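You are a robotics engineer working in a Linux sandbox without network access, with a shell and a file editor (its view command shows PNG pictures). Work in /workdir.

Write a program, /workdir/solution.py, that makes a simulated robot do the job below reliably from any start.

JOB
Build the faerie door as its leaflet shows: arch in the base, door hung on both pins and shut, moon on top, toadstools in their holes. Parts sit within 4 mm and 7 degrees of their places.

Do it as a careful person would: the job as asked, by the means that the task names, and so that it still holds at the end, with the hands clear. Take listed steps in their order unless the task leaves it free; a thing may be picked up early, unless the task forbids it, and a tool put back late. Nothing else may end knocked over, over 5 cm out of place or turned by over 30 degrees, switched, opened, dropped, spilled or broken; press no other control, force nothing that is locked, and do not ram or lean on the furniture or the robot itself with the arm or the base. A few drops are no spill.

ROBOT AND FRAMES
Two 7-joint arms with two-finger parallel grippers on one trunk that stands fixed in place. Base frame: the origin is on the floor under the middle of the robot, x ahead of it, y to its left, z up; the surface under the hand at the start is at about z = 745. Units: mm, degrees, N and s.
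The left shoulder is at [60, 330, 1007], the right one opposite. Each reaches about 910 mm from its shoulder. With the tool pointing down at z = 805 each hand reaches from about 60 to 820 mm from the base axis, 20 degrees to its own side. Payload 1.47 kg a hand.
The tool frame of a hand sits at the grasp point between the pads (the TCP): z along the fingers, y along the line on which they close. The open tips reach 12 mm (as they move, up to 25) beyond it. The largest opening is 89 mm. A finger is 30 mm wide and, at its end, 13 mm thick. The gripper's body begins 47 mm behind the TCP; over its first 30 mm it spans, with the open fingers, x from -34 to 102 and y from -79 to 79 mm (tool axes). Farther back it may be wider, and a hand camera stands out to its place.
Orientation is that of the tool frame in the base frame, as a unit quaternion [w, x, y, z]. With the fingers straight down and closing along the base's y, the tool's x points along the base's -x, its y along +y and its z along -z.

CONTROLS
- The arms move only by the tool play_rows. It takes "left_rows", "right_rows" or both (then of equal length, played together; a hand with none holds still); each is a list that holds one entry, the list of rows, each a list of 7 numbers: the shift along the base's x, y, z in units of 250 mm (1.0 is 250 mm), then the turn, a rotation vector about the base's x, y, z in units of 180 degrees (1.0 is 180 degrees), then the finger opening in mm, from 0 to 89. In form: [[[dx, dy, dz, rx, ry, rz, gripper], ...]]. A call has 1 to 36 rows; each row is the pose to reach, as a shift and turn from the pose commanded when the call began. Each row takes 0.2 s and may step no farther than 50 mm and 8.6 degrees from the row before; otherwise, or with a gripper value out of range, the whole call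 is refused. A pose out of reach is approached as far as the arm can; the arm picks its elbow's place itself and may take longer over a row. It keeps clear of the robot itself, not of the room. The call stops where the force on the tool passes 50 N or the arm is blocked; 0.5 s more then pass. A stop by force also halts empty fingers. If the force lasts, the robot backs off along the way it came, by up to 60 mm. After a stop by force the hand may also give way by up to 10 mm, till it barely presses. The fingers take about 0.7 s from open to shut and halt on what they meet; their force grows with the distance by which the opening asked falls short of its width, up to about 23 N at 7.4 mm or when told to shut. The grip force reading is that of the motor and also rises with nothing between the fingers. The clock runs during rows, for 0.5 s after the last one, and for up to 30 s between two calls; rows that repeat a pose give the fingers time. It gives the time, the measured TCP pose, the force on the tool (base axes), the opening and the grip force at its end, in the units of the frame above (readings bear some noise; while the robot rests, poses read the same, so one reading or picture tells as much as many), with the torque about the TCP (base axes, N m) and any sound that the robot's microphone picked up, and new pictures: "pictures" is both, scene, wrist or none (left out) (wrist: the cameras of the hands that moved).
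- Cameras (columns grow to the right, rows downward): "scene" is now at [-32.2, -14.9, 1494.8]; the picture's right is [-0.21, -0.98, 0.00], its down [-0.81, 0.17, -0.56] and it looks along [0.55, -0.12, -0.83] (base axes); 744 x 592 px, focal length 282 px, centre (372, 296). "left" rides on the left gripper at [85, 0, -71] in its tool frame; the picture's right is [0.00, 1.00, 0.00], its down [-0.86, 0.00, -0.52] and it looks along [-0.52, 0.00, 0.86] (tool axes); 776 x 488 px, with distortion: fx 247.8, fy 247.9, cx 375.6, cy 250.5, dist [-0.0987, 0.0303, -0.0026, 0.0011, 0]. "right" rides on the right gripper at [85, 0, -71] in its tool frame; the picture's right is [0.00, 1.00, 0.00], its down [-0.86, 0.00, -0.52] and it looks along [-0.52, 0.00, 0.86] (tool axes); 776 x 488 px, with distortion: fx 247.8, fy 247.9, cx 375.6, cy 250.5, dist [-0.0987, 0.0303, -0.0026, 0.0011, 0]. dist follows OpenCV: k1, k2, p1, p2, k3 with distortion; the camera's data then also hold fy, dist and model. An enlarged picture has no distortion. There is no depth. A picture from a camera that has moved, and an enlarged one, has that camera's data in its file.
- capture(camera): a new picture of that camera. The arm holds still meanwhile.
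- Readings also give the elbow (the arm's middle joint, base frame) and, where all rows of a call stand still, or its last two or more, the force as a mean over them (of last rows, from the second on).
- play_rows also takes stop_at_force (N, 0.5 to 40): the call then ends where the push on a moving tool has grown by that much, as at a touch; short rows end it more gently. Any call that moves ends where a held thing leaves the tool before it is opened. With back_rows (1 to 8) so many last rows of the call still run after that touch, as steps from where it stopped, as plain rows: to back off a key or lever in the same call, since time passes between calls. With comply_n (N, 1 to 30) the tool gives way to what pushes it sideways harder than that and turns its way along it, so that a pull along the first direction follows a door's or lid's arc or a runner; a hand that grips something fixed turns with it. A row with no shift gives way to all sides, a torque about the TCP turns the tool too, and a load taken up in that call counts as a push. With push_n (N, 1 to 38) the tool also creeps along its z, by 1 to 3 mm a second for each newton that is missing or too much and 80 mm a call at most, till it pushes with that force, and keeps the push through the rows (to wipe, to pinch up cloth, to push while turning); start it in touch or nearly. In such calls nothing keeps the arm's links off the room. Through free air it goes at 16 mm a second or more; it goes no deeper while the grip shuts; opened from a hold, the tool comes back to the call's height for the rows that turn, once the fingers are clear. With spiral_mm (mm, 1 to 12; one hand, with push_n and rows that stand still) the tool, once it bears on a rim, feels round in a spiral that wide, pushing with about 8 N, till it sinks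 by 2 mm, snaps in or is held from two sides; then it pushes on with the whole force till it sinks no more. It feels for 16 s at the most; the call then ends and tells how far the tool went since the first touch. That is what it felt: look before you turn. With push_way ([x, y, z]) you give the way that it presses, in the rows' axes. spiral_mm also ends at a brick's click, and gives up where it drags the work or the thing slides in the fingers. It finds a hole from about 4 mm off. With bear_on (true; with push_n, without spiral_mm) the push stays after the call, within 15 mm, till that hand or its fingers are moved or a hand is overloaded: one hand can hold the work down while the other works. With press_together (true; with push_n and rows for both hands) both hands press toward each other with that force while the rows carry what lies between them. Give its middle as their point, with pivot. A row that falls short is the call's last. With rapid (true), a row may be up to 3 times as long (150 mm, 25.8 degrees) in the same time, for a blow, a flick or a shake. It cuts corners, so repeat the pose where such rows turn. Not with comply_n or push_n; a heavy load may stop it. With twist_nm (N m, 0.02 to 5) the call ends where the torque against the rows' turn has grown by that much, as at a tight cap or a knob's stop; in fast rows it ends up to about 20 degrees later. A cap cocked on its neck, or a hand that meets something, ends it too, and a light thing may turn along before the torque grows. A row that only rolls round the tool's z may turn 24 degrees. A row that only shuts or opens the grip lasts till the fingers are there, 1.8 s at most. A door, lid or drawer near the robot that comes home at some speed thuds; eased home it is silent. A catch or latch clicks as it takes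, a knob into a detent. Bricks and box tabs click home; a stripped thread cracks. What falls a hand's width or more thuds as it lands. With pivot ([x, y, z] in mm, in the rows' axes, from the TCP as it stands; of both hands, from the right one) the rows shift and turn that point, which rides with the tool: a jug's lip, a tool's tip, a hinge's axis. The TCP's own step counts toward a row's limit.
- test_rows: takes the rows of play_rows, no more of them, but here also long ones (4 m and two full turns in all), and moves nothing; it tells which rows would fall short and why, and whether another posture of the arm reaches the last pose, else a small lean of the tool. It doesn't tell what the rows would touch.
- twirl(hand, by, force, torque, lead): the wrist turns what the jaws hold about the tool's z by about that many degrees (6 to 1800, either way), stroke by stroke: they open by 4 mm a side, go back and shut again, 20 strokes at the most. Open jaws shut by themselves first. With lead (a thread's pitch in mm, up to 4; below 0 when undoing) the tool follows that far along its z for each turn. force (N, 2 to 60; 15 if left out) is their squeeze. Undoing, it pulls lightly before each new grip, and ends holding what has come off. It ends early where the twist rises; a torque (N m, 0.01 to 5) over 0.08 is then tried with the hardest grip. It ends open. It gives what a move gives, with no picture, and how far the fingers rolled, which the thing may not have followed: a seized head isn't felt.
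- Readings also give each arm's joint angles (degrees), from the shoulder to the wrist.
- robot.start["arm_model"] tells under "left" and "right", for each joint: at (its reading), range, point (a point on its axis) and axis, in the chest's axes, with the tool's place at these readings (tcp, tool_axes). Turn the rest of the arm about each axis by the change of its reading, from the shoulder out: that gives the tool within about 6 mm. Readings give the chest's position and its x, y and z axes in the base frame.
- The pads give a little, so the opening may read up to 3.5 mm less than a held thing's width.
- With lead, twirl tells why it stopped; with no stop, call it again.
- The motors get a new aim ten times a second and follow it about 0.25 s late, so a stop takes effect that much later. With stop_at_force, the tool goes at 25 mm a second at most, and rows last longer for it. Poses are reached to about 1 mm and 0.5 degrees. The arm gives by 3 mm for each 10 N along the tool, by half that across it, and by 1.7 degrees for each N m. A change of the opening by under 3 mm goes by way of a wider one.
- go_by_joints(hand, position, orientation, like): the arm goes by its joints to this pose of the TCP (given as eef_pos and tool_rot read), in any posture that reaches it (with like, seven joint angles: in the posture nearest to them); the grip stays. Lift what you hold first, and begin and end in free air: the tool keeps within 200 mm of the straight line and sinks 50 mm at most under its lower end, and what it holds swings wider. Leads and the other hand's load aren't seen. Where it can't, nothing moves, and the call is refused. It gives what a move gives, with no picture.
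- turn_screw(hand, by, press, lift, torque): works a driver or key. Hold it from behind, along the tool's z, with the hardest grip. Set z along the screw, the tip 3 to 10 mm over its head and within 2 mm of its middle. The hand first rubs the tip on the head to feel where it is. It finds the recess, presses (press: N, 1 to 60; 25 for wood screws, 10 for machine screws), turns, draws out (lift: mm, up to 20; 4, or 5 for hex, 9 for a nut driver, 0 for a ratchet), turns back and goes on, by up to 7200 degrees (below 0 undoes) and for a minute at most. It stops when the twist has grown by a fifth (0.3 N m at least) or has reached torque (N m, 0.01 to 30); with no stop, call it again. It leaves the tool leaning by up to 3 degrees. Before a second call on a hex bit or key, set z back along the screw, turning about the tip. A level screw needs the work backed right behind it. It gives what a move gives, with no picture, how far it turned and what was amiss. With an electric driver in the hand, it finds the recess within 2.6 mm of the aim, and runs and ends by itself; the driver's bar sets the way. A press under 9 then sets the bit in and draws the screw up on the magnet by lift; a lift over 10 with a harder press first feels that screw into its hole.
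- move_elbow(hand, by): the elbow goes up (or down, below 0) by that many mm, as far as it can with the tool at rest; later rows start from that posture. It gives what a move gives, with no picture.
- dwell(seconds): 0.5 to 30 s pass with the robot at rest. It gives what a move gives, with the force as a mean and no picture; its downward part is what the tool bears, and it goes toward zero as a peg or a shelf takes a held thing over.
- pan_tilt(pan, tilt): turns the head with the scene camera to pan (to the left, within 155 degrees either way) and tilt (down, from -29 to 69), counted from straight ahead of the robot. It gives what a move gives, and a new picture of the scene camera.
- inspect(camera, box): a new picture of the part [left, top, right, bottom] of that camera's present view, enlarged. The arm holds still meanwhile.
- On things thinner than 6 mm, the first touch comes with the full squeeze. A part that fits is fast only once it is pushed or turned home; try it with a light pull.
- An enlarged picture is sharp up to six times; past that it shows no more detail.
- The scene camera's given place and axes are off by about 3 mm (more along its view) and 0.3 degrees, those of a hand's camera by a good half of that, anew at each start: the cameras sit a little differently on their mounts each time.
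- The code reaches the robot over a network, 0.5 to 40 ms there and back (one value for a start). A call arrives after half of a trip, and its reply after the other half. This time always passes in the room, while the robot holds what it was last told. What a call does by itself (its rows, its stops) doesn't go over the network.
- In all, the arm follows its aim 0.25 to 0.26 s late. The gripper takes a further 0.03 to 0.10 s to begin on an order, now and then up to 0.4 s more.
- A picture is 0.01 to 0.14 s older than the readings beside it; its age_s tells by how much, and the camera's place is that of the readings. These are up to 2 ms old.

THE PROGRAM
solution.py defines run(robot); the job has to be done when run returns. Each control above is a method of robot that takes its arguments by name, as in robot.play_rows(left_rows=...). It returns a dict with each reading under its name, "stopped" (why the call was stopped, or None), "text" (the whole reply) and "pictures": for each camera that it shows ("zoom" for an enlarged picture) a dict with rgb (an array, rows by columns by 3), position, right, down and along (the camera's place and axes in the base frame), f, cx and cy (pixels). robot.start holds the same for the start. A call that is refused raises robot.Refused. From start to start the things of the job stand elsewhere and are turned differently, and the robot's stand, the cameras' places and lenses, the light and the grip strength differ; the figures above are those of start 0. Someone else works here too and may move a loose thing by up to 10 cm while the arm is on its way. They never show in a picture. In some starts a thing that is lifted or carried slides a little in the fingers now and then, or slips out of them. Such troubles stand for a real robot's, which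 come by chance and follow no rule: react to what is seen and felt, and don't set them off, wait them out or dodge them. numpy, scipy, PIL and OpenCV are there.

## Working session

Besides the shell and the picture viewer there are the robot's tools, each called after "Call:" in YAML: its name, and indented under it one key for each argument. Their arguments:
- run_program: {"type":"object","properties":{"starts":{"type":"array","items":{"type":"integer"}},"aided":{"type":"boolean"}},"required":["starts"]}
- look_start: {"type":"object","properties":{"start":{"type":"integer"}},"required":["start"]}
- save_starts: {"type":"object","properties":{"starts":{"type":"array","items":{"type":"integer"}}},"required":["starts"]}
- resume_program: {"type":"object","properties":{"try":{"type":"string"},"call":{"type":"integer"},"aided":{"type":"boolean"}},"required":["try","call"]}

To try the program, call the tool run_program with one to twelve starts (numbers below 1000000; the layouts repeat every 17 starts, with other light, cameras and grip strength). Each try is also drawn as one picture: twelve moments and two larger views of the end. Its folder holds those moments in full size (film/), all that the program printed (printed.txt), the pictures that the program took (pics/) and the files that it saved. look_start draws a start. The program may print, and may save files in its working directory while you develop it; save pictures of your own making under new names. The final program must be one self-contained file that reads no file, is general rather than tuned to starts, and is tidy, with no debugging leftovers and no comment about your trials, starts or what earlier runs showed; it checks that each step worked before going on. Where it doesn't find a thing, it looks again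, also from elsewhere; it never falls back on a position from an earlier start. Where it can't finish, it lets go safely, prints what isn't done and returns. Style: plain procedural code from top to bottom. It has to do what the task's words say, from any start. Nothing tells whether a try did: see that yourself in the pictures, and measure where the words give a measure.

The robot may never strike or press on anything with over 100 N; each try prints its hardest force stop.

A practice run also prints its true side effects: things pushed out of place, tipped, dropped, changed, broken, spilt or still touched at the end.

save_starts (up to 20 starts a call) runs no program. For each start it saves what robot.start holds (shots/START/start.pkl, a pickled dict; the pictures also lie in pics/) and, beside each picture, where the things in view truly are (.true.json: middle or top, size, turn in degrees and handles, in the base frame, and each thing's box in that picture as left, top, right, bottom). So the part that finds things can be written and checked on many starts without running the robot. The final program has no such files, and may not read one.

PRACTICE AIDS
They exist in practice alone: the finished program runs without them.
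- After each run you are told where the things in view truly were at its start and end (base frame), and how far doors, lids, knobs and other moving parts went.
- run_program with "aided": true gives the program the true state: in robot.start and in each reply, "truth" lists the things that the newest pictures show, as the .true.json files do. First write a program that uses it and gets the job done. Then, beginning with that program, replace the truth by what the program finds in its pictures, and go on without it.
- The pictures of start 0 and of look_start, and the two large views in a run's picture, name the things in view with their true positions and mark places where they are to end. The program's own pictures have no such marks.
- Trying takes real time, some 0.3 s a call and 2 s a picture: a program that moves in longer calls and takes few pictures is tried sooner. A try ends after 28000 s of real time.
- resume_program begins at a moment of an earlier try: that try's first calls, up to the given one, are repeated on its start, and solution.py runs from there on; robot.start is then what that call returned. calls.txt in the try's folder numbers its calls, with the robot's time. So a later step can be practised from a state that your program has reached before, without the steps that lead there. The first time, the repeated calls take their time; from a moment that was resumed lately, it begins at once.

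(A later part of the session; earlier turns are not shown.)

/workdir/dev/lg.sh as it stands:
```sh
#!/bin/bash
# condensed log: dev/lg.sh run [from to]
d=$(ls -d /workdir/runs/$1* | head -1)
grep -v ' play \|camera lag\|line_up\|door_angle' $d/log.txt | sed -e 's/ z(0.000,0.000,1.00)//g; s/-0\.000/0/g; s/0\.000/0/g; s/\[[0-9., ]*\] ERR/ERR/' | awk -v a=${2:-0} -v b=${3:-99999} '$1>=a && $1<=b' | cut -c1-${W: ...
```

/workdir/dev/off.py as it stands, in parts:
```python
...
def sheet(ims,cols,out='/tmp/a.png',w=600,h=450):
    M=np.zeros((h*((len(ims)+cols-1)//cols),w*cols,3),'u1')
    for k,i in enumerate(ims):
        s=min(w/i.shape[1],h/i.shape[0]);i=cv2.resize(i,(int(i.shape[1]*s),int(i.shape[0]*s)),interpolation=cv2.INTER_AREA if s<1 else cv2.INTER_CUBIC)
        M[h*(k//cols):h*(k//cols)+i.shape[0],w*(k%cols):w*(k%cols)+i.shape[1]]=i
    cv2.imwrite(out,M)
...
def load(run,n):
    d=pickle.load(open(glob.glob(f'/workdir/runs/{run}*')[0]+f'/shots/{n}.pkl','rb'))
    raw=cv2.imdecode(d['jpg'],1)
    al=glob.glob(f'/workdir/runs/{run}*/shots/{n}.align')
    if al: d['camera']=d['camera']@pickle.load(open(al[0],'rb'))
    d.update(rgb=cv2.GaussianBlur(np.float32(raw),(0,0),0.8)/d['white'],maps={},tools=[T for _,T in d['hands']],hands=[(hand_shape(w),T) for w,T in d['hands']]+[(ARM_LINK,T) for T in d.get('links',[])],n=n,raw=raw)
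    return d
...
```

```bash
cd /workdir; awk '$1>=140 && $1<=200' runs/014_start15/log.txt | cut -c1-230
```

```text
140  531s    measure door [#52,#53] <498.7,-31.2,779.6 yaw132.8 z(0.019,0.001,1.00)> sure 0.00 moved [4.4 2.6] ERR[-62.1 -55.6  66. ] tilt1.1/118 yaw0.8
140  534s    search door -> [<555.7,59.4,813.3 yaw-33.4 z(-0.296,-0.870,-0.40)>,0.29] (2.8s)
140  534s    survey 
141  539s     play r 6 <496.8,17.3,1015.0 yaw90.4 z(-0.002,-0.258,-0.97)> e [ 0.9 -0.4  1.2] 0.0 F [0.2 0.7 0. ] w 88.8 q [ 28  27  21  73 -19  93 -41]   
142  542s     play r 9 <414.1,139.3,1010.3 yaw90.0 z(0.000,0.000,-1.00)> e [-1.1 -0.2 -0.8] 0.3 F [0.5 0.  0.3] w 88.8 q [ 33  25  27  80 -11  78 -30]   
144  550s     play r 26 <499.6,-187.8,991.9 yaw-30.0 z(-0.224,0.129,-0.97)> e [ 0.8 -0.1  0.2] 0.5 F [ 0.2 -0.9  0.2] w 88.8 q [ 10   6   3 104  10  81  40]   
146  557s     play r 29 <396.7,-55.0,1010.3 yaw-120.0 z(0.000,0.000,-1.00)> e [-0.5  0.6  0.3] 0.3 F [ 0.3 -0.2 -0.5] w 88.8 q [ 20  -8  18 118   3  70 157]   
147  559s     measure board [#54,#55,#56] <422.5,-19.9,745.0 yaw-91.0 z(0.000,-0.000,1.00)> sure 0.40 moved [8.8 0.6] ERR[0.5 0.1 0.5] tilt0.0/0 yaw0.0
148  560s     play r 2 <395.2,-55.2,1015.0 yaw-120.3 z(-0.001,0.002,-1.00)> e [ 0.  -0.9 -0.2] 0.0 F [-0.2  0.  -0.5] w 88.8 q [ 20  -9  18 118   3  70 157]   
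151  566s     measure base [#54,#55,#56] <489.0,-65.1,753.9 yaw-153.9 z(-0.000,0.000,1.00)> sure 0.48 moved [0.4 0.2] ERR[ 0.   0.9 -0.1] tilt0.0/0 yaw0.1
151  566s     align base [2.  0.1 0.6] [-0.04, -0.17, -0.19] 0.58
151  566s     measure door [#54,#55,#56,#57] <502.8,-30.7,788.6 yaw130.1 z(-0.047,-0.022,1.00)> sure 0.02 moved [6.8 5.6] ERR[-61.9 -56.8  75.4] tilt3.0/118 yaw-1.9
151  569s     search door -> [<529.2,-2.4,800.1 yaw131.7 z(0.676,0.565,-0.47)>,0.63] (2.8s)
151  570s     search red -> [<567.5,152.1,750.7 yaw48.3 z(0.948,-0.108,0.30)>,0.51] (0.7s)
151  570s     measure purple [#54,#55,#56,#57] <233.8,-172.4,743.4 yaw56.4 z(0.011,-0.013,1.00)> sure 0.64 moved [1.3 0.4] ERR[ 0.1  0.3 -1.6] tilt1.0/0 yaw72.4
151  570s     measure moon [#54,#55,#56,#57] <262.6,51.6,745.4 yaw140.9 z(-0.011,-0.013,1.00)> sure 0.42 moved [1.7 1.5] ERR[0.4 0.4 0.4] tilt1.0/0 yaw-0.1
151  571s     measure arch [#54,#55,#56,#57] <502.8,-94.2,767.8 yaw-154.6 z(-0.006,-0.003,1.00)> sure 0.60 moved [1.7 0.3] ERR[-5.4 11.2  0.8] tilt0.4/0 yaw179.4
153  582s    play r 14 <568.0,-4.3,908.5 yaw-90.0 z(0.000,0.259,-0.97)> e [-0.7 -0.5 -0.3] 0.4 F [0.6 0.7 0.2] w 88.8 q [ 27  23   1  98  16  52 109]   
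155  592s    play r 36 <598.4,31.8,908.5 yaw-0.0 z(-0.259,0.000,-0.97)> e [ 1.6  0.6 -0.4] 0.4 F [0.  0.9 0.9] w 88.8 q [ 28  63  10  29  -1 101  34]   
156  594s    measure door [#58,#59] <528.4,-2.2,800.9 yaw132.0 z(0.676,0.562,-0.48)> sure 0.69 moved [1.2 0.9] ERR[-0.6 -0.2  0.2] tilt118.4/118 yaw0.0
156  594s   locate -> [#58,#59]
156  594s   measure arch [#58,#59] <502.5,-93.8,768.1 yaw-154.5 z(-0.005,-0.002,1.00)> sure 0.56 moved [0.6 0.2] ERR[-5.6 11.7  1.1] tilt0.3/0 yaw179.5
156  594s   plan_move door -> None (0.0s)
156  594s   plan_move door -> None (0.0s)
156  594s   plan_move door -> None (0.1s)
156  594s   plan_move door -> None (0.0s)
156  594s   plan_move door -> None (0.0s)
156  594s   plan_move door -> None (0.0s)
156  594s   plan_move door -> None (0.0s)
156  594s   clear_around door 
156  594s    locate red 
157  597s     play r 9 <612.9,32.1,1015.0 yaw-0.2 z(-0.258,0.006,-0.97)> e [-12.4  -1.2 -99.1] 0.2 F [-0.1  0.1  0.2] w 88.8 q [ 29  67  10  20  -1 105  34]   
160  605s     play l 16 <631.1,178.1,905.1 yaw90.0 z(-0.000,-0.259,-0.97)> e [-1.8  0.5 -0.6] 0.2 F [-0.2  0.7 -0.2] w 88.6 q [17 24 -8 97 22 59 88]   
162  615s     play l 32 <661.9,143.1,905.1 yaw-0.0 z(-0.259,0.000,-0.97)> e [ 2.8 -0.4  1.2] 0.7 F [-1.3  1.7  2.2] w 88.6 q [14 54  4 45  1 95 17]   
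163  616s     measure red [#60,#61] <567.5,151.9,751.0 yaw50.7 z(0.956,-0.095,0.28)> sure 0.69 moved [0.4 1.5] ERR[-0.1  0.3 -0.4] tilt73.9/74 yaw-47.3
163  616s    locate -> [#60,#61]
163  618s    plan_move red -> [left,grasp(0, 50, 0)c1<0.0,-8.7,70.0 yaw90.0 z(0.000,0.766,-0.64)>,goal(board<100.0,-95.2,9.0 yaw-40.0 z(0.000,0.000,1.00)>)] (2.2s)
163  618s    take left red grasp(0, 50, 0)c1<0.0,-8.7,70.0 yaw90.0 z(0.000,0.766,-0.64)> 
164  626s     play l 12 <655.5,156.2,826.5 yaw-16.1 z(-0.429,-0.157,-0.89)> e [31.9 -8.7 72.7] 15.0 F [-27.1   1.4  -3.1] w 61.4 q [ 9 52  8 51  4 86  3]   after the stop) 
164  626s     !! take the left arm did not get there (stopped in row 10 (left hand): the force on the tool passed its limit at 60 N (the readings are from after the stop); the commanded pose is now the measured one)
164  626s    !! clear_around the left arm did not get there (stopped in row 10 (left hand): the force on the tool passed its limit at 60 N (the readings are from after the stop); the commanded pose is now the measured one)
164  626s   recover 
165  628s    play l 8 <696.6,154.6,1015.0 yaw-11.0 z(-0.184,-0.141,-0.97)> e [  -5.5   -8.5 -114.2] 1.1 F [-4.3  0.6  2.1] w 62.0 q [ 9 52  8 51  4 85  3]   after the stop) 
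165  628s   locate door 
166  631s    play l 8 <592.3,10.4,911.6 yaw-30.0 z(-0.224,0.129,-0.97)> e [-1.   0.7 -1.1] 1.5 F [0.1 0.5 0.1] w 88.9 q [27 53  8 45 -5 98  4]   
168  640s    play l 30 <582.9,56.9,911.6 yaw60.0 z(-0.129,-0.224,-0.97)> e [-1.4  0.9 -0.1] 0.3 F [ 0.1  0.5 -0.5] w 88.9 q [24 27 -2 90 18 66 74]   
169  641s    measure door [#62,#63] <528.5,-2.6,799.6 yaw132.3 z(0.676,0.568,-0.47)> sure 0.76 moved [1.3 0.5] ERR[-0.5 -0.3 -0.7] tilt118.0/118 yaw0.3
169  641s   locate -> [#62,#63]
169  641s   measure arch [#62,#63] <502.2,-94.2,768.1 yaw-154.6 z(-0.002,-0.000,1.00)> sure 0.37 moved [0.5 0.2] ERR[-5.7 11.5  1.1] tilt0.1/0 yaw179.4
169  641s   plan_move door -> None (0.0s)
169  641s   plan_move door -> None (0.0s)
169  642s   plan_move door -> None (0.1s)
169  642s   plan_move door -> None (0.0s)
169  642s   plan_move door -> None (0.0s)
169  642s   plan_move door -> None (0.0s)
169  642s   plan_move door -> None (0.0s)
169  642s   clear_around door 
169  642s    locate red 
170  645s     play l 8 <647.5,172.8,904.8 yaw60.0 z(-0.129,-0.224,-0.97)> e [-0.9  0.3  0. ] 0.3 F [-0.2  0.7  0.1] w 88.9 q [14 34 -5 80 18 72 63]   
172  654s     play l 28 <656.7,127.1,904.8 yaw-30.0 z(-0.224,0.129,-0.97)> e [ 1.4 -1.2  1. ] 0.4 F [-0.1  0.6 -0.6] w 88.9 q [18 56  5 40 -6 98 -9]   
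173  655s     measure red [#64,#65] <567.1,152.1,751.0 yaw-100.1 z(0.957,-0.099,0.27)> sure 0.66 moved [0.4 0.4] ERR[-0.5  0.3 -0.7] tilt74.2/74 yaw161.9
173  655s    locate -> [#64,#65]
173  657s    plan_move red -> [left,grasp(0, -60, 180)c0<0.0,5.7,66.0 yaw-90.0 z(0.000,-0.866,-0.50)>,goal(board<100.0,-95.2,9.0 yaw80.0 z(0.000,0.000,1.00)>)] (1.8s)
173  657s    take left red grasp(0, -60, 180)c0<0.0,5.7,66.0 yaw-90.0 z(0.000,-0.866,-0.50)> 
174  663s     play l 13 <643.5,144.2,832.7 yaw-5.9 z(-0.245,0.025,-0.97)> e [  2.4 -11.9  13.2] 5.9 F [-10.7  -7.8  16. ] w 61.8 q [16 44  3 72 -1 73 11]   
174  663s     !! take the left arm did not get there (None)
174  663s    !! clear_around the left arm did not get there (None)
174  663s   recover 
175  667s    play l 11 <653.6,130.4,1015.0 yaw-8.3 z(-0.153,0.037,-0.99)> e [ -4.2  14.3 -27.7] 5.6 F [-1.2 -0.3  0.4] w 61.8 q [ 16  57   3  26   0 112  12]   
175  667s   locate door 
176  671s    play l 12 <592.3,10.3,910.7 yaw-30.0 z(-0.224,0.129,-0.97)> e [-0.  -1.4  0.9] 0.4 F [ 0.5 -0.1 -1.2] w 88.9 q [28 52  7 47 -5 97  3]   
178  681s    play l 30 <582.9,56.9,910.7 yaw60.0 z(-0.129,-0.224,-0.97)> e [-0.7 -0.3  0.2] 0.4 F [ 0.4  0.3 -0.3] w 88.9 q [25 27 -4 90 18 66 74]   
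179  683s    measure door [#66,#67] <528.5,-2.5,799.9 yaw132.3 z(0.676,0.568,-0.47)> sure 0.75 moved [0.3 0. ] ERR[-0.5 -0.2 -0.5] tilt118.0/118 yaw0.3
179  683s   locate -> [#66,#67]
179  683s   measure arch [#66,#67] <502.2,-94.1,768.0 yaw-154.5 z(-0.002,-0.001,1.00)> sure 0.37 moved [0.1 0.1] ERR[-5.6 11.5  1. ] tilt0.1/0 yaw179.5
179  683s   plan_move door -> None (0.0s)
179  683s   plan_move door -> None (0.0s)
179  683s   plan_move door -> None (0.0s)
179  683s   plan_move door -> None (0.0s)
179  683s   plan_move door -> None (0.0s)
179  683s   plan_move door -> None (0.0s)
179  683s   plan_move door -> None (0.0s)
179  683s   clear_around door 
179  683s    locate red 
180  686s     play l 8 <647.4,173.6,904.1 yaw60.0 z(-0.129,-0.224,-0.97)> e [1.5 1.5 0. ] 0.3 F [ 0.5 -0.7 -0.5] w 88.9 q [14 34 -6 80 19 72 62]   
182  695s     play l 28 <656.6,127.9,904.1 yaw-30.0 z(-0.224,0.129,-0.97)> e [-1.9 -0.9 -0.6] 0.2 F [-0.3  0.2 -0.8] w 88.9 q [18 54  4 44 -6 96 -9]   
183  697s     measure red [#68,#69] <567.3,151.8,750.6 yaw84.3 z(0.957,-0.096,0.27)> sure 0.66 moved [0.4 0.2] ERR[-0.4  0.2 -1. ] tilt74.1/74 yaw-13.7
183  697s    locate -> [#68,#69]
183  699s    plan_move red -> [left,grasp(0, -60, 180)c0<0.0,5.7,66.0 yaw-90.0 z(0.000,-0.866,-0.50)>,goal(board<100.0,-95.2,9.0 yaw80.0 z(0.000,0.000,1.00)>)] (2.0s)
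183  699s    take left red grasp(0, -60, 180)c0<0.0,5.7,66.0 yaw-90.0 z(0.000,-0.866,-0.50)> 
184  705s     play l 12 <643.5,144.2,832.6 yaw-5.7 z(-0.242,0.024,-0.97)> e [  2.5 -11.   14.4] 5.2 F [-9.7 -8.3 15.1] w 61.9 q [17 44  2 72  0 74 11]   
184  705s     !! take the left arm did not get there (None)
184  705s    !! clear_around the left arm did not get there (None)
184  705s   recover 
185  709s    play l 11 <654.0,131.7,1015.0 yaw-7.7 z(-0.160,0.031,-0.99)> e [ -3.2  11.6 -29.7] 5.1 F [ 0.  -0.1  0.1] w 61.9 q [ 16  60   2  20   1 114  12]   
185  709s   locate door 
185  709s    route <650.8,143.3,985.3 yaw-5.8 z(-0.241,0.024,-0.97)> <592.3,10.4,910.9 yaw-30.0 z(-0.224,0.129,-0.97)> None 0.4s
185  710s    route <650.8,143.3,985.3 yaw-5.8 z(-0.241,0.024,-0.97)> <597.9,26.9,910.9 yaw-0.0 z(-0.259,0.000,-0.97)> None 0.5s
185  710s    route <650.8,143.3,985.3 yaw-5.8 z(-0.241,0.024,-0.97)> <579.3,-1.1,910.9 yaw-60.0 z(-0.129,0.224,-0.97)> None 0.5s
185  711s    route <650.8,143.3,985.3 yaw-5.8 z(-0.241,0.024,-0.97)> <594.4,43.9,910.9 yaw30.0 z(-0.224,-0.129,-0.97)> None 0.7s
185  711s    route <650.8,143.3,985.3 yaw-5.8 z(-0.241,0.024,-0.97)> <592.3,10.4,910.9 yaw-30.0 z(-0.224,0.129,-0.97)> None 0.5s
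185  712s    route <650.8,143.3,985.3 yaw-5.8 z(-0.241,0.024,-0.97)> <597.9,26.9,910.9 yaw-0.0 z(-0.259,0.000,-0.97)> None 0.6s
185  713s    route <650.8,143.3,985.3 yaw-5.8 z(-0.241,0.024,-0.97)> <579.3,-1.1,910.9 yaw-60.0 z(-0.129,0.224,-0.97)> None 0.6s
185  713s    route <650.8,143.3,985.3 yaw-5.8 z(-0.241,0.024,-0.97)> <594.4,43.9,910.9 yaw30.0 z(-0.224,-0.129,-0.97)> None 0.7s
186  719s    play l 4 <658.0,142.6,1015.0 yaw-5.8 z(-0.241,0.024,-0.97)> e [ -7.7   1.  -27.3] 0.2 F [-0.7  0.4  0.6] w 61.9 q [ 16  60   2  20   1 114  12]   
189  730s    play r 14 <567.2,-4.3,908.4 yaw-90.0 z(0.000,0.259,-0.97)> e [-0.4  1.2  0.2] 0.2 F [-0.1  0.1 -0.6] w 88.8 q [ 30  23  -1  98  17  52 109]   
191  741s    play r 36 <597.6,31.8,908.4 yaw-0.0 z(-0.259,0.000,-0.97)> e [0.9 0.1 1.1] 0.4 F [-1.2  0.  -0.1] w 88.8 q [ 28  62  10  31  -1 100  34]   
192  742s    measure door [#70,#71] <528.5,-2.3,801.0 yaw132.1 z(0.677,0.562,-0.48)> sure 0.69 moved [1.2 0.5] ERR[-0.5 -0.3  0.4] tilt118.4/118 yaw0.1
192  742s   locate -> [#70,#71]
192  742s   measure arch [#70,#71] <502.3,-94.3,768.3 yaw-154.6 z(-0.001,0.002,1.00)> sure 0.58 moved [0.4 0.2] ERR[-5.6 11.6  1.3] tilt0.1/0 yaw179.4
192  742s   plan_move door -> None (0.0s)
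192  743s   plan_move door -> None (0.0s)
192  743s   plan_move door -> None (0.0s)
192  743s   plan_move door -> None (0.0s)
192  743s   plan_move door -> None (0.0s)
192  743s   plan_move door -> None (0.0s)
192  743s   plan_move door -> None (0.0s)
192  743s   clear_around door 
192  743s    locate red 
193  745s     play r 9 <611.5,31.6,1015.0 yaw-0.2 z(-0.260,0.006,-0.97)> e [ -13.1    0.3 -102.3] 0.2 F [-1.2 -0.3  0.1] w 88.8 q [ 28  64  10  26  -1 103  34]   
196  755s     play l 16 <631.3,179.0,903.9 yaw90.0 z(-0.000,-0.259,-0.97)> e [ 0.7 -0.5  1. ] 0.2 F [ 0.1 -0.3  0.5] w 88.6 q [17 25 -9 96 22 59 88]   
198  766s     play l 32 <662.2,144.0,903.9 yaw-0.0 z(-0.259,0.000,-0.97)> e [0.4 0.6 0.5] 1.0 F [-1.8  1.3  2.5] w 88.6 q [14 52  3 48  2 93 16]   
199  767s     measure red [#72,#73] <567.4,151.9,751.3 yaw84.4 z(0.956,-0.094,0.28)> sure 0.67 moved [0.6 0.3] ERR[-0.3  0.3 -0.2] tilt73.8/74 yaw-13.6
199  767s    locate -> [#72,#73]
199  769s    plan_move red -> [left,grasp(0, 50, 0)c1<0.0,-8.7,70.0 yaw90.0 z(0.000,0.766,-0.64)>,goal(board<100.0,-95.2,9.0 yaw-40.0 z(0.000,0.000,1.00)>)] (2.2s)
199  769s    take left red grasp(0, 50, 0)c1<0.0,-8.7,70.0 yaw90.0 z(0.000,0.766,-0.64)> 
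200  778s     play l 12 <655.3,156.2,826.8 yaw-16.0 z(-0.429,-0.157,-0.89)> e [32.  -8.7 76.4] 15.4 F [ -8.7  -0.3 -11.4] w 61.6 q [ 9 51  7 51  4 86  2]   after the stop) 
200  778s     !! take the left arm did not get there (stopped in row 10 (left hand): the force on the tool passed its limit at 76 N (the readings are from after the stop); the commanded pose is now the measured one)
200  778s    !! clear_around the left arm did not get there (stopped in row 10 (left hand): the force on the tool passed its limit at 76 N (the readings are from after the stop); the commanded pose is now the measured one)
200  778s   recover 
```

```bash
cd /workdir; dev/lg.sh 014_start15 0 48; echo; awk '$1>=112 && $1<=175' runs/014_start5/log.txt | cut -c1-230
```

```text
  6   19s  search_flat board -> [<424.3,-17.3,745.0 yaw-91.0 z(0,0,1.00)>,0.48] (1.4s)
  6   19s  search_flat base -> [<490.8,-63.0,754.0 yaw-154.1 z(0,0,1.00)>,0.76] (0.3s)
  6   19s  search_flat leaflet -> [<680.1,378.2,745.0 yaw-68.0 z(0,0,1.00)>,0.07] (0.2s)
  8   24s  search_flat board -> [<424.9,-17.6,745.0 yaw-91.0 z(0,0,1.00)>,0.57] (0.2s)
  8   24s  search_flat base -> [<491.7,-63.5,754.0 yaw-154.0 z(0,0,1.00)>,0.74] (0.3s)
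  8   25s  search_flat leaflet -> [<692.1,389.0,745.0 yaw-61.6 z(0,0,1.00)>,0.04] (0.5s)
 10   30s  search_flat board -> [<404.7,-16.7,745.0 yaw-91.0 z(0,0,1.00)>,0.23] (0.3s)
 10   30s  search_flat base -> [<489.7,-63.1,754.0 yaw-154.0 z(0,0,1.00)>,0.75] (0.3s)
 10   30s  search_flat leaflet -> [<690.9,381.9,745.0 yaw-67.2 z(0,0,1.00)>,0.05] (0.4s)
 10   30s  calibration_views right 
 20   68s  calibration_views -> [[#4,#5,#6,#7],<488.7,-65.3,754.6 yaw-154.3 z(0,0,1.00)>]
 20   68s  calibration_views left 
 32  116s  calibration_views -> [[#8,#9,#10,#11],<488.8,-65.5,753.0 yaw-154.1 z(0,0,1.00)>]
 32  116s  survey 
 40  145s   measure board [#12,#13,#14] <413.7,-19.7,745.0 yaw-91.5 z(0,0,1.00)> sure 0.11 moved ERR[-8.3  0.3  0.5] tilt0.0/0 yaw-0.5
 44  152s   measure base [#12,#13,#14] <488.4,-65.5,754.0 yaw-154.2 z(0,0,1.00)> sure 0.66 moved ERR[-0.6  0.5 -0. ] tilt0.0/0 yaw-0.2
 44  152s   align base [2.9 2.4 0.3] [0.09, -0.02, 0.3] 0.75
 44  153s   measure door [#12,#13,#14,#15] <381.2,107.2,733.8 yaw-93.7 z(-0.098,0.020,0.99)> sure 0.13 moved ERR[ -8.8  -1.3 -20.6] tilt5.7/0 yaw-2.7
 44  157s   search door -> [<384.9,110.0,752.1 yaw-90.8 z(0.001,0,1.00)>,0.47] (4.6s)
 44  161s   search red -> [<663.0,94.6,787.8 yaw29.5 z(0.248,-0.903,-0.35)>,0.13] (3.6s)
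 44  164s   search purple -> [<232.8,-172.2,744.3 yaw56.4 z(0.011,-0.006,1.00)>,0.48] (2.9s)
 44  168s   search moon -> [<262.1,51.3,747.0 yaw141.5 z(-0.003,0.011,1.00)>,0.36] (4.2s)
 44  168s   measure arch [#12,#13,#14,#15] <485.3,109.1,753.7 yaw-81.4 z(0.013,-0.019,1.00)> sure 0.28 moved ERR[-7.9 -2.3 -0.2] tilt1.3/0 yaw9.6
 44  170s   search arch -> [<495.1,108.1,753.7 yaw88.6 z(0.003,-0.002,1.00)>,0.63] (1.8s)
 44  170s  fit_part arch 
 44  170s   locate arch 

112  406s    play r 16 <437.5,-191.4,942.3 yaw-36.2 z(0.155,-0.073,-0.99)> e [0.4 1.7 0.5] 0.1 F [ 0.1 -0.9 -0.6] w 0.0 q [  7 -16  16 139  -4  50  61]   
113  411s    play r 10 <437.5,-191.4,897.3 yaw-36.2 z(0.155,-0.073,-0.99)> e [-0.2  0.7 -1.1] 0.2 F [-0.1 -0.2  0. ] w 0.0 q [  6 -12  17 144  -6  41  63] 5  
114  423s    play r 29 <510.1,-208.0,897.9 yaw48.8 z(0.129,0.160,-0.98)> e [-0.5 -0.7  1.2] 0.2 F [ 0.3 -0.7  0. ] w 0.0 q [ 14  -2  -1 134  12  39 -45] 4  
115  428s    play r 9 <502.6,-215.9,943.8 yaw48.9 z(0.130,0.162,-0.98)> e [ 0.9  0.4 -0.1] 0.0 F [ 0.6 -0.2  0.2] w 0.0 q [ 13  -7  -1 131  10  47 -44]   
115  428s   locate door 
116  435s    play r 27 <535.5,-218.6,975.2 yaw-60.0 z(-0.129,0.224,-0.97)> e [-0.  -0.3  0.9] 0.1 F [-0.3 -0.3  0.4] w 88.9 q [ 10   8  -3 106  15  73  62]   
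118  444s    play r 29 <491.4,-202.9,975.2 yaw-150.0 z(0.224,0.129,-0.97)> e [ 0.  -0.4 -0.9] 0.2 F [-0.9  0.  -0.3] w 88.9 q [ 10 -14   5 135   7  45 160]   
119  445s    measure door [#40,#41] <520.5,-186.9,784.8 yaw-46.6 z(0.020,-0.012,1.00)> sure 0.72 moved [0.9 3.4] ERR[ 0.5 -0.2 -0.5] tilt1.4/1 yaw0.4
119  445s   locate -> [#40,#41]
119  445s   measure arch [#40,#41] <531.1,-177.1,767.3 yaw-44.2 z(0.003,-0.001,1.00)> sure 0.80 moved [1.1 1.9] ERR[0.  0.3 0.3] tilt0.2/0 yaw-0.2
119  445s   door_angle -> 2.44 (0.0s)
119  445s  fit_part -> True
119  445s  fit_part moon 
119  445s   locate moon 
120  452s    play r 28 <341.1,-314.8,859.1 yaw-60.0 z(-0.129,0.224,-0.97)> e [-2.1  0.3 -0.8] 0.2 F [ 0.1 -0.2  0.5] w 88.9 q [ 18 -23 -24 157   4  53  54]   
122  459s    play r 18 <349.3,-298.6,859.1 yaw30.0 z(-0.224,-0.129,-0.97)> e [ 1.9 -0.2  1.2] 0.3 F [-0.3  0.   0. ] w 88.9 q [ 34 -15 -24 148 -12  60 -11]   
123  460s    measure moon [#42,#43] <326.5,-289.4,751.6 yaw-139.4 z(0.650,-0.759,-0.04)> sure 0.74 moved [0.8 1.2] ERR[ 0.3 -0.  -1.1] tilt92.0/93 yaw-1.4
123  460s   locate -> [#42,#43]
123  461s   plan_move moon -> None (0.6s)
123  461s   plan_move moon -> None (0.0s)
123  461s   plan_move moon -> None (0.2s)
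123  462s   plan_move moon -> [right,grasp(2, 50, 180)c36<0.0,-24.5,37.5 yaw-90.0 z(0.000,0.766,-0.64)>,goal(arch<0.0,0.0,153.0 yaw0.0 z(0.000,0.000,1.00)>)] (0.8s)
123  462s   take right moon grasp(2, 50, 180)c36<0.0,-24.5,37.5 yaw-90.0 z(0.000,0.766,-0.64)> 
125  477s    play r 44 <363.9,-333.9,796.6 yaw131.3 z(-0.428,0.515,-0.74)> e [ 0.2  0.2 -0. ] 0.2 F [-0.8  0.1 -0.3] w 54.2 q [  25   20  -42  132   34   76 -172]   
126  478s    measure moon [#44] <326.6,-289.4,751.6 yaw-139.4 z(0.650,-0.759,-0.04)> sure 0.00 moved [0. 0.] ERR[49.3 48.9 -1.1] tilt92.0/93 yaw-16.4
126  478s    !! take the moon is not where it was
126  478s   recover 
127  483s    play r 13 <320.0,-358.7,1015.0 yaw131.1 z(-0.428,0.517,-0.74)> e [-1.4  2.4  0.9] 0.3 F [-0.2  0.1  0.6] w 54.2 q [  27  -19  -45  126   11  102 -144]   
127  483s   locate moon 
129  495s    play r 45 <339.9,-289.5,859.3 yaw90.0 z(-0.000,-0.259,-0.97)> e [-0.5  1.   0.4] 0.2 F [0.4 0.  0.3] w 88.8 q [ 24 -24  -7 159 -22  52 -57]   
131  501s    play r 20 <349.8,-304.6,859.3 yaw-0.0 z(-0.259,0.000,-0.97)> e [-0.2 -0.6 -0.3] 0.3 F [ 0.3  0.1 -0.8] w 88.8 q [ 11 -13  -7 148   0  60   5]   
132  502s    measure moon [#45,#46] <325.8,-284.3,749.0 yaw-141.6 z(0.624,-0.780,-0.05)> sure 0.00 moved [5.7 4. ] ERR[48.  53.7 -3.9] tilt93.0/93 yaw-18.6
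132  502s    search moon -> [<273.8,-342.1,752.3 yaw-122.6 z(0.842,-0.536,-0.06)>,0.76] (0.3s)
133  505s    play r 10 <323.8,-333.2,852.7 yaw30.0 z(-0.433,-0.250,-0.87)> e [-0.2 -0.2  0.4] 0.2 F [ 0.  -0.3  0.1] w 88.8 q [ 13  -6  -5 144 -12  71 -15]   
135  512s    play r 21 <306.5,-388.7,900.0 yaw-60.0 z(-0.129,0.224,-0.97)> e [ 0.7  1.2 -0.5] 0.4 F [ 0.  -0.1  0.8] w 88.8 q [ -6 -30 -15 155   3  66  41]   
136  513s    measure moon [#47,#48] <274.1,-342.0,752.8 yaw-123.3 z(0.834,-0.548,-0.07)> sure 0.75 moved [0.6 2.9] ERR[ 0.1  0.1 -0.5] tilt93.9/93 yaw-0.3
136  513s   locate -> [#47,#48]
136  513s   plan_move moon -> None (0.0s)
136  513s   plan_move moon -> None (0.0s)
136  514s   plan_move moon -> None (0.2s)
136  514s   plan_move moon -> [right,grasp(2, 50, 0)c36<0.0,-24.5,37.5 yaw90.0 z(0.000,0.766,-0.64)>,goal(arch<0.0,0.0,153.0 yaw0.0 z(0.000,0.000,1.00)>)] (0.7s)
136  514s   take right moon grasp(2, 50, 0)c36<0.0,-24.5,37.5 yaw90.0 z(0.000,0.766,-0.64)> 
136  515s    route <307.2,-387.5,899.5 yaw-60.0 z(-0.131,0.218,-0.97)> <324.1,-374.4,795.9 yaw-33.7 z(-0.583,0.376,-0.72)> None 0.9s
136  515s    !! take there is no clear path to the moon
136  515s   recover 
137  518s    play r 10 <280.0,-390.5,1015.0 yaw-60.0 z(-0.131,0.218,-0.97)> e [ 0.6 -0.5 -0.3] 0.1 F [-0.2  0.1  0.6] w 88.8 q [ -8 -41 -12 142   2  89  44]   
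137  518s   locate moon 
138  521s    play r 9 <306.7,-388.8,900.3 yaw-60.0 z(-0.129,0.224,-0.97)> e [-1.8 -0.6 -0.6] 0.4 F [-0.2 -0.1 -0.2] w 88.8 q [ -7 -31 -14 155   3  66  40]   
140  529s    play r 26 <324.0,-333.3,853.0 yaw30.0 z(-0.433,-0.250,-0.87)> e [1.6 0.4 1.6] 0.4 F [0.  0.1 0.6] w 88.8 q [ 14  -6  -5 143 -12  72 -15]   
141  531s    measure moon [#49,#50] <274.2,-341.7,752.8 yaw-123.2 z(0.834,-0.547,-0.07)> sure 0.74 moved [0.3 0.3] ERR[ 0.2  0.5 -0.4] tilt94.0/93 yaw-0.2
141  531s   locate -> [#49,#50]
141  531s   plan_move moon -> None (0.0s)
141  531s   plan_move moon -> None (0.0s)
141  531s   plan_move moon -> None (0.2s)
141  532s   plan_move moon -> [right,grasp(2, 70, 0)c34<0.0,-23.9,33.4 yaw90.0 z(0.000,0.940,-0.34)>,goal(arch<0.0,0.0,153.0 yaw0.0 z(0.000,0.000,1.00)>)] (0.8s)
141  532s   take right moon grasp(2, 70, 0)c34<0.0,-23.9,33.4 yaw90.0 z(0.000,0.940,-0.34)> 
142  539s    play r 23 <313.6,-366.7,800.4 yaw-33.5 z(-0.347,0.214,-0.91)> e [-2.8  0.1 -0.4] 0.4 F [ 0.6 -0.1  0.4] w 54.1 q [  3  -5 -17 152   7  56  15]   
143  540s    measure moon [#51] <274.6,-342.1,752.8 yaw-123.0 z(0.836,-0.544,-0.07)> sure 0.66 moved [0.5 0.2] ERR[ 0.6  0.1 -0.4] tilt94.0/93 yaw0.0
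144  541s    play r 1 <310.5,-364.9,791.3 yaw-33.3 z(-0.348,0.212,-0.91)> e [ 0.7 -0.8 -0.1] 0.2 F [ 0.8  0.2 -0.2] w 54.1 q [  3  -3 -17 152   8  54  13]   
145  542s    play r 1 <310.5,-364.9,791.3 yaw-33.3 z(-0.348,0.212,-0.91)> e [0.7 0.2 0.2] 0.2 F [ 0.7 -0.7  0.4] w 54.1 q [  3  -3 -17 152   8  54  14]   
146  547s    play r 5 <304.0,-360.9,774.3 yaw-33.3 z(-0.348,0.212,-0.91)> e [ 2.9 -0.4  4.1] 0.5 F [-0.7  0.7  1.1] w 54.1 q [  4  -2 -16 154   9  51  14] 4 ose now lies on the row's line, as far along as the tool got 
147  552s    play r 1 <307.2,-361.5,779.3 yaw-33.3 z(-0.344,0.204,-0.92)> e [-0.5 -0.1 -0. ] 0.3 F [0.8 0.8 0.7] w 54.1 q [  4  -2 -16 154   9  51  14]   
148  554s    play r 6 <306.7,-361.6,779.3 yaw-33.5 z(-0.346,0.208,-0.91)> e [-0.1  0.  -0.4] 0.0 F [-0.2  0.4  0. ] w 54.1 q [  4  -2 -16 154   9  51  14]   
149  556s    play r 4 <314.0,-367.0,800.4 yaw-33.3 z(-0.348,0.212,-0.91)> e [ 0.2 -0.4  0.3] 0.3 F [-0.4 -0.8 -1.2] w 54.1 q [  3  -4 -17 151   7  56  14]   
149  556s    !! take the fingers did not close on the moon
149  556s   recover 
150  559s    play r 14 <267.9,-368.9,1015.0 yaw-33.3 z(-0.346,0.217,-0.91)> e [0.  0.2 0.5] 0.1 F [0.1 0.  0.8] w 54.1 q [ -1 -34 -13 137   1  98  23]   
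150  559s   locate moon 
151  564s    play r 21 <324.5,-333.4,853.0 yaw30.0 z(-0.433,-0.250,-0.87)> e [-0.6 -0.2 -0.2] 0.4 F [-0.3 -0.5  0. ] w 88.6 q [ 15  -6  -6 144 -12  71 -14]   
153  573s    play r 26 <307.2,-388.9,900.3 yaw-60.0 z(-0.129,0.224,-0.97)> e [-0.5  0.7 -0. ] 0.3 F [-1.   0.4 -0.4] w 88.6 q [ -5 -30 -15 154   2  66  41]   
154  574s    measure moon [#52,#53] <274.3,-341.9,752.6 yaw-123.2 z(0.834,-0.547,-0.07)> sure 0.73 moved [0.4 0.2] ERR[ 0.3  0.3 -0.7] tilt94.1/93 yaw-0.2
154  574s   locate -> [#52,#53]
154  574s   plan_move moon -> None (0.0s)
154  575s   plan_move moon -> None (0.0s)
154  575s   plan_move moon -> None (0.3s)
154  576s   plan_move moon -> [right,grasp(2, 50, 0)c36<0.0,-24.5,37.5 yaw90.0 z(0.000,0.766,-0.64)>,goal(arch<0.0,0.0,153.0 yaw0.0 z(0.000,0.000,1.00)>)] (1.0s)
154  576s   take right moon grasp(2, 50, 0)c36<0.0,-24.5,37.5 yaw90.0 z(0.000,0.766,-0.64)> 
154  577s    route <306.7,-388.2,900.3 yaw-60.2 z(-0.133,0.221,-0.97)> <324.5,-374.1,795.6 yaw-33.9 z(-0.587,0.373,-0.72)> None 1.0s
154  577s    !! take there is no clear path to the moon
154  577s   recover 
155  582s    play r 9 <279.9,-391.4,1015.0 yaw-60.2 z(-0.133,0.221,-0.97)> e [ 0.5  1.4 -1.9] 0.2 F [ 0.1 -0.3 -0.1] w 88.6 q [ -7 -41 -13 142   2  89  44]   
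155  582s   locate moon 
156  586s    play r 9 <306.9,-388.7,900.1 yaw-60.0 z(-0.129,0.224,-0.97)> e [ 0.6 -1.5  1.4] 0.1 F [ 0.3 -0.1 -0.2] w 88.6 q [ -5 -30 -16 154   2  66  41]   
158  594s    play r 27 <324.2,-333.2,852.8 yaw30.0 z(-0.433,-0.250,-0.87)> e [-1.1  0.   1.2] 0.3 F [-0.3 -0.4  0.3] w 88.6 q [ 16  -7  -7 144 -12  71 -14]   
159  596s    measure moon [#54,#55] <274.1,-342.0,752.6 yaw-123.1 z(0.835,-0.546,-0.07)> sure 0.76 moved [0.2 0.2] ERR[ 0.1  0.2 -0.6] tilt93.9/93 yaw-0.1
159  596s   locate -> [#54,#55]
159  596s   plan_move moon -> None (0.0s)
159  596s   plan_move moon -> None (0.0s)
159  596s   plan_move moon -> None (0.2s)
159  597s   plan_move moon -> [right,grasp(2, 70, 0)c34<0.0,-23.9,33.4 yaw90.0 z(0.000,0.940,-0.34)>,goal(arch<0.0,0.0,153.0 yaw0.0 z(0.000,0.000,1.00)>)] (0.8s)
159  597s   take right moon grasp(2, 70, 0)c34<0.0,-23.9,33.4 yaw90.0 z(0.000,0.940,-0.34)> 
160  605s    play r 23 <313.3,-367.0,800.3 yaw-33.4 z(-0.345,0.214,-0.91)> e [ 1.  -0.7 -1.1] 0.2 F [-0.2 -0.4 -0.1] w 54.0 q [  3  -4 -17 151   8  55  14]   
161  606s    measure moon [#56] <274.2,-341.8,752.6 yaw-122.9 z(0.837,-0.543,-0.07)> sure 0.64 moved [0.3 0.2] ERR[ 0.3  0.4 -0.6] tilt93.9/93 yaw0.1
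162  608s    play r 1 <310.1,-364.6,791.2 yaw-33.2 z(-0.346,0.213,-0.91)> e [-0.1 -0.4 -0.9] 0.2 F [-0.2 -0.3  0. ] w 54.0 q [  3  -3 -16 153   8  54  13]   
163  608s    play r 1 <310.1,-364.6,791.2 yaw-33.2 z(-0.346,0.213,-0.91)> e [-0.  -0.3  0.1] 0.3 F [-0.3  0.   0.1] w 54.0 q [  3  -3 -16 153   8  54  13]   
164  611s    play r 5 <303.7,-360.6,774.1 yaw-33.2 z(-0.346,0.213,-0.91)> e [ 1.7 -0.2  4.7] 0.5 F [ 0.   0.8 -0.3] w 54.0 q [  3  -2 -16 154   9  51  14] 4 ose now lies on the row's line, as far along as the tool got 
165  612s    play r 1 <305.7,-361.0,779.7 yaw-33.5 z(-0.342,0.209,-0.92)> e [ 1.   0.3 -0. ] 0.1 F [ 0.4 -0.5 -0.1] w 54.0 q [  3  -2 -16 154   9  51  14]   
166  614s    play r 6 <306.7,-360.7,779.7 yaw-33.6 z(-0.344,0.209,-0.92)> e [-0.1  0.1 -0.1] 0.0 F [-0.2  0.6  0.3] w 54.0 q [  3  -2 -16 154   9  51  14]   
167  615s    play r 4 <313.6,-366.7,800.3 yaw-33.2 z(-0.346,0.213,-0.91)> e [-0.6 -0.4 -0.3] 0.3 F [ 0.1 -0.1  0.7] w 54.0 q [  2  -4 -16 152   7  55  14]   
167  615s    !! take the fingers did not close on the moon
167  615s   recover 
168  619s    play r 14 <266.4,-368.4,1015.0 yaw-32.9 z(-0.345,0.214,-0.91)> e [-0.9  0.  -1. ] 0.2 F [-0.2 -0.8 -0.3] w 54.0 q [ -1 -34 -13 138   1  98  22]   
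168  619s   locate moon 
169  625s    play r 21 <324.2,-333.1,852.9 yaw30.0 z(-0.433,-0.250,-0.87)> e [ 0.8 -0.1  0.5] 0.3 F [0.3 0.1 0.4] w 88.9 q [ 14  -6  -6 143 -12  71 -15]   
171  633s    play r 21 <306.9,-388.6,900.2 yaw-60.0 z(-0.129,0.224,-0.97)> e [-0.3  1.   1.3] 0.0 F [-0.1 -0.2  0.2] w 88.9 q [ -5 -31 -15 154   2  67  41]   
172  634s    measure moon [#57,#58] <274.4,-341.7,752.5 yaw-123.2 z(0.834,-0.547,-0.07)> sure 0.75 moved [0.2 0.3] ERR[ 0.4  0.4 -0.7] tilt93.9/93 yaw-0.2
172  634s   locate -> [#57,#58]
172  634s   plan_move moon -> None (0.0s)
172  634s   plan_move moon -> None (0.0s)
172  634s   plan_move moon -> None (0.2s)
172  635s   plan_move moon -> [right,grasp(2, 50, 0)c36<0.0,-24.5,37.5 yaw90.0 z(0.000,0.766,-0.64)>,goal(arch<0.0,0.0,153.0 yaw0.0 z(0.000,0.000,1.00)>)] (0.9s)
172  635s   take right moon grasp(2, 50, 0)c36<0.0,-24.5,37.5 yaw90.0 z(0.000,0.766,-0.64)> 
172  636s    route <306.6,-387.6,901.5 yaw-60.0 z(-0.130,0.224,-0.97)> <324.3,-374.0,795.7 yaw-33.7 z(-0.583,0.375,-0.72)> None 1.1s
172  636s    !! take there is no clear path to the moon
172  636s   recover 
173  641s    play r 8 <279.9,-391.0,1015.0 yaw-60.0 z(-0.130,0.224,-0.97)> e [-0.7 -1.7 -0.3] 0.2 F [-0.1 -0.5 -0.8] w 88.9 q [ -7 -42 -13 142   1  89  43]   
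173  641s   locate moon 
174  644s    play r 9 <307.0,-388.5,900.1 yaw-60.0 z(-0.129,0.224,-0.97)> e [ 0.7  0.9 -0.2] 0.2 F [-0.3 -0.1  0. ] w 88.9 q [ -6 -30 -14 155   3  66  40]   
```

```bash
cd /workdir; cat dev/truth.py | head -60; python3 - <<'EOF'
import json,glob
for s in range(17):
    th={}
    for c in ('scene','left','right'):
        for t in json.load(open(f'shots/{s}/pics/000_{c}.true.json'))['things']: th.setdefault(t['name'],t)
    def d(n):
        t=th.get(n)
        return '-' if t is None else f"{[round(v) for v in t.get('centre',t.get('middle',[]))]}{round(t.get('yaw',0) or 0)}"
    print(s,'board',d('faerie door project board'),'leaf',d('door leaflet'),'tray',d('laundry tray'),'green',d('folded green t-shirt'),'purple',d('purple t-shirt'))
print({n:(t.get('size')) for n,t in th.items()})
EOF
```

```text
import numpy as np
NAMES={'mossy base':'base','stone arch':'arch','teal faerie door':'door','gold moon topper':'moon','red toadstool':'red','purple toadstool':'purple','faerie door project board':'board','door leaflet':'leaflet'}
OFF=dict(base=(0,0,14),arch=(0,-5,81),door=(-8,-5,56.5),moon=(0,0,18),red=(0,0,38),purple=(0,0,29),board=(0,0,10.5),leaflet=(0,0,132.5))
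def truth_poses(things,g):
    out={}
    for t in things:
        n=NAMES.get(t['name'])
        if n and t['tilt']<3:
            R=g['turn'](g['Z'],t['yaw']); out[n]=g['pose'](np.array(t['centre'])-R@OFF[n],R)
    return out
0 board [420, -131, 755]-98 leaf [715, 87, 878]-90 tray [427, -580, 772]-90 green - purple [431, -588, 783]0
1 board [426, -20, 755]-90 leaf - tray [427, -480, 772]-90 green [407, 455, 776]-89 purple [431, -488, 783]0
2 board [461, -178, 755]-96 leaf [786, 27, 878]-93 tray [477, -630, 772]-90 green [457, 305, 776]-89 purple [481, -638, 783]0
3 board [424, -32, 755]-90 leaf - tray [427, -530, 772]-90 green - purple [431, -538, 783]0
4 board [468, 54, 755]-90 leaf - tray [477, -430, 772]-90 green - purple [481, -438, 783]0
5 board [424, -47, 755]-90 leaf [693, 227, 878]-88 tray [427, -530, 772]-90 green [407, 405, 776]-89 purple [431, -538, 783]0
6 board [517, -90, 755]-90 leaf - tray - green [507, 356, 776]-89 purple -
7 board [517, 10, 755]-90 leaf - tray - green [507, 455, 776]-89 purple -
8 board [459, -123, 755]-90 leaf - tray [477, -630, 772]-90 green [457, 305, 776]-89 purple [481, -638, 783]0
9 board [519, 69, 755]-90 leaf [807, 267, 878]-96 tray [527, -430, 772]-90 green [507, 506, 776]-89 purple [531, -438, 783]0
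10 board [467, -90, 755]-90 leaf - tray [477, -580, 772]-90 green [457, 355, 776]-89 purple [481, -588, 783]0
11 board [416, 85, 755]-92 leaf - tray [427, -430, 772]-90 green - purple [431, -438, 783]0
12 board [514, -110, 755]-97 leaf - tray [527, -580, 772]-90 green - purple [531, -588, 783]0
13 board [440, -22, 755]-94 leaf [770, 159, 878]-97 tray [477, -530, 772]-90 green [457, 405, 776]-89 purple [481, -538, 783]0
14 board [417, -40, 755]-90 leaf [732, 179, 878]-86 tray [427, -530, 772]-90 green [407, 405, 776]-89 purple [431, -538, 783]0
15 board [422, -20, 755]-91 leaf [738, 209, 878]-89 tray [427, -480, 772]-90 green [407, 455, 776]-89 purple [431, -488, 783]0
16 board [414, -27, 755]-90 leaf [745, 173, 878]-90 tray - green [407, 405, 776]-89 purple [431, -538, 783]0
{'mossy base': [201.0, 135.0, 28.0], 'stone arch': [112.0, 29.0, 162.0], 'teal faerie door': [90.0, 16.0, 113.0], 'gold moon topper': [40.0, 14.0, 36.0], 'red toadstool': [48.0, 48.0, 76.0], 'purple toadstool': [36.0, 36.0, 58.0], 'folded green t-shirt': [189.0, 229.0, 21.0], 'faerie door project board': [460.0, 280.0, 21.0], 'door leaflet': [420.0, 193.0, 265.0], 'purple t-shirt': None}
```

```bash
cd /workdir; cat > /tmp/v.py <<'EOF'
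exec(open('/workdir/dev/off.py').read())
ims=[load('014_start15',1)['raw'][...,::-1],load('014_start5',1)['raw'][...,::-1],load('014_start6',1)['raw'][...,::-1],load('014_start3',1)['raw'][...,::-1]]
sheet(ims,2,w=744,h=592)
EOF
python3 /tmp/v.py
```

```text
(no output)
```

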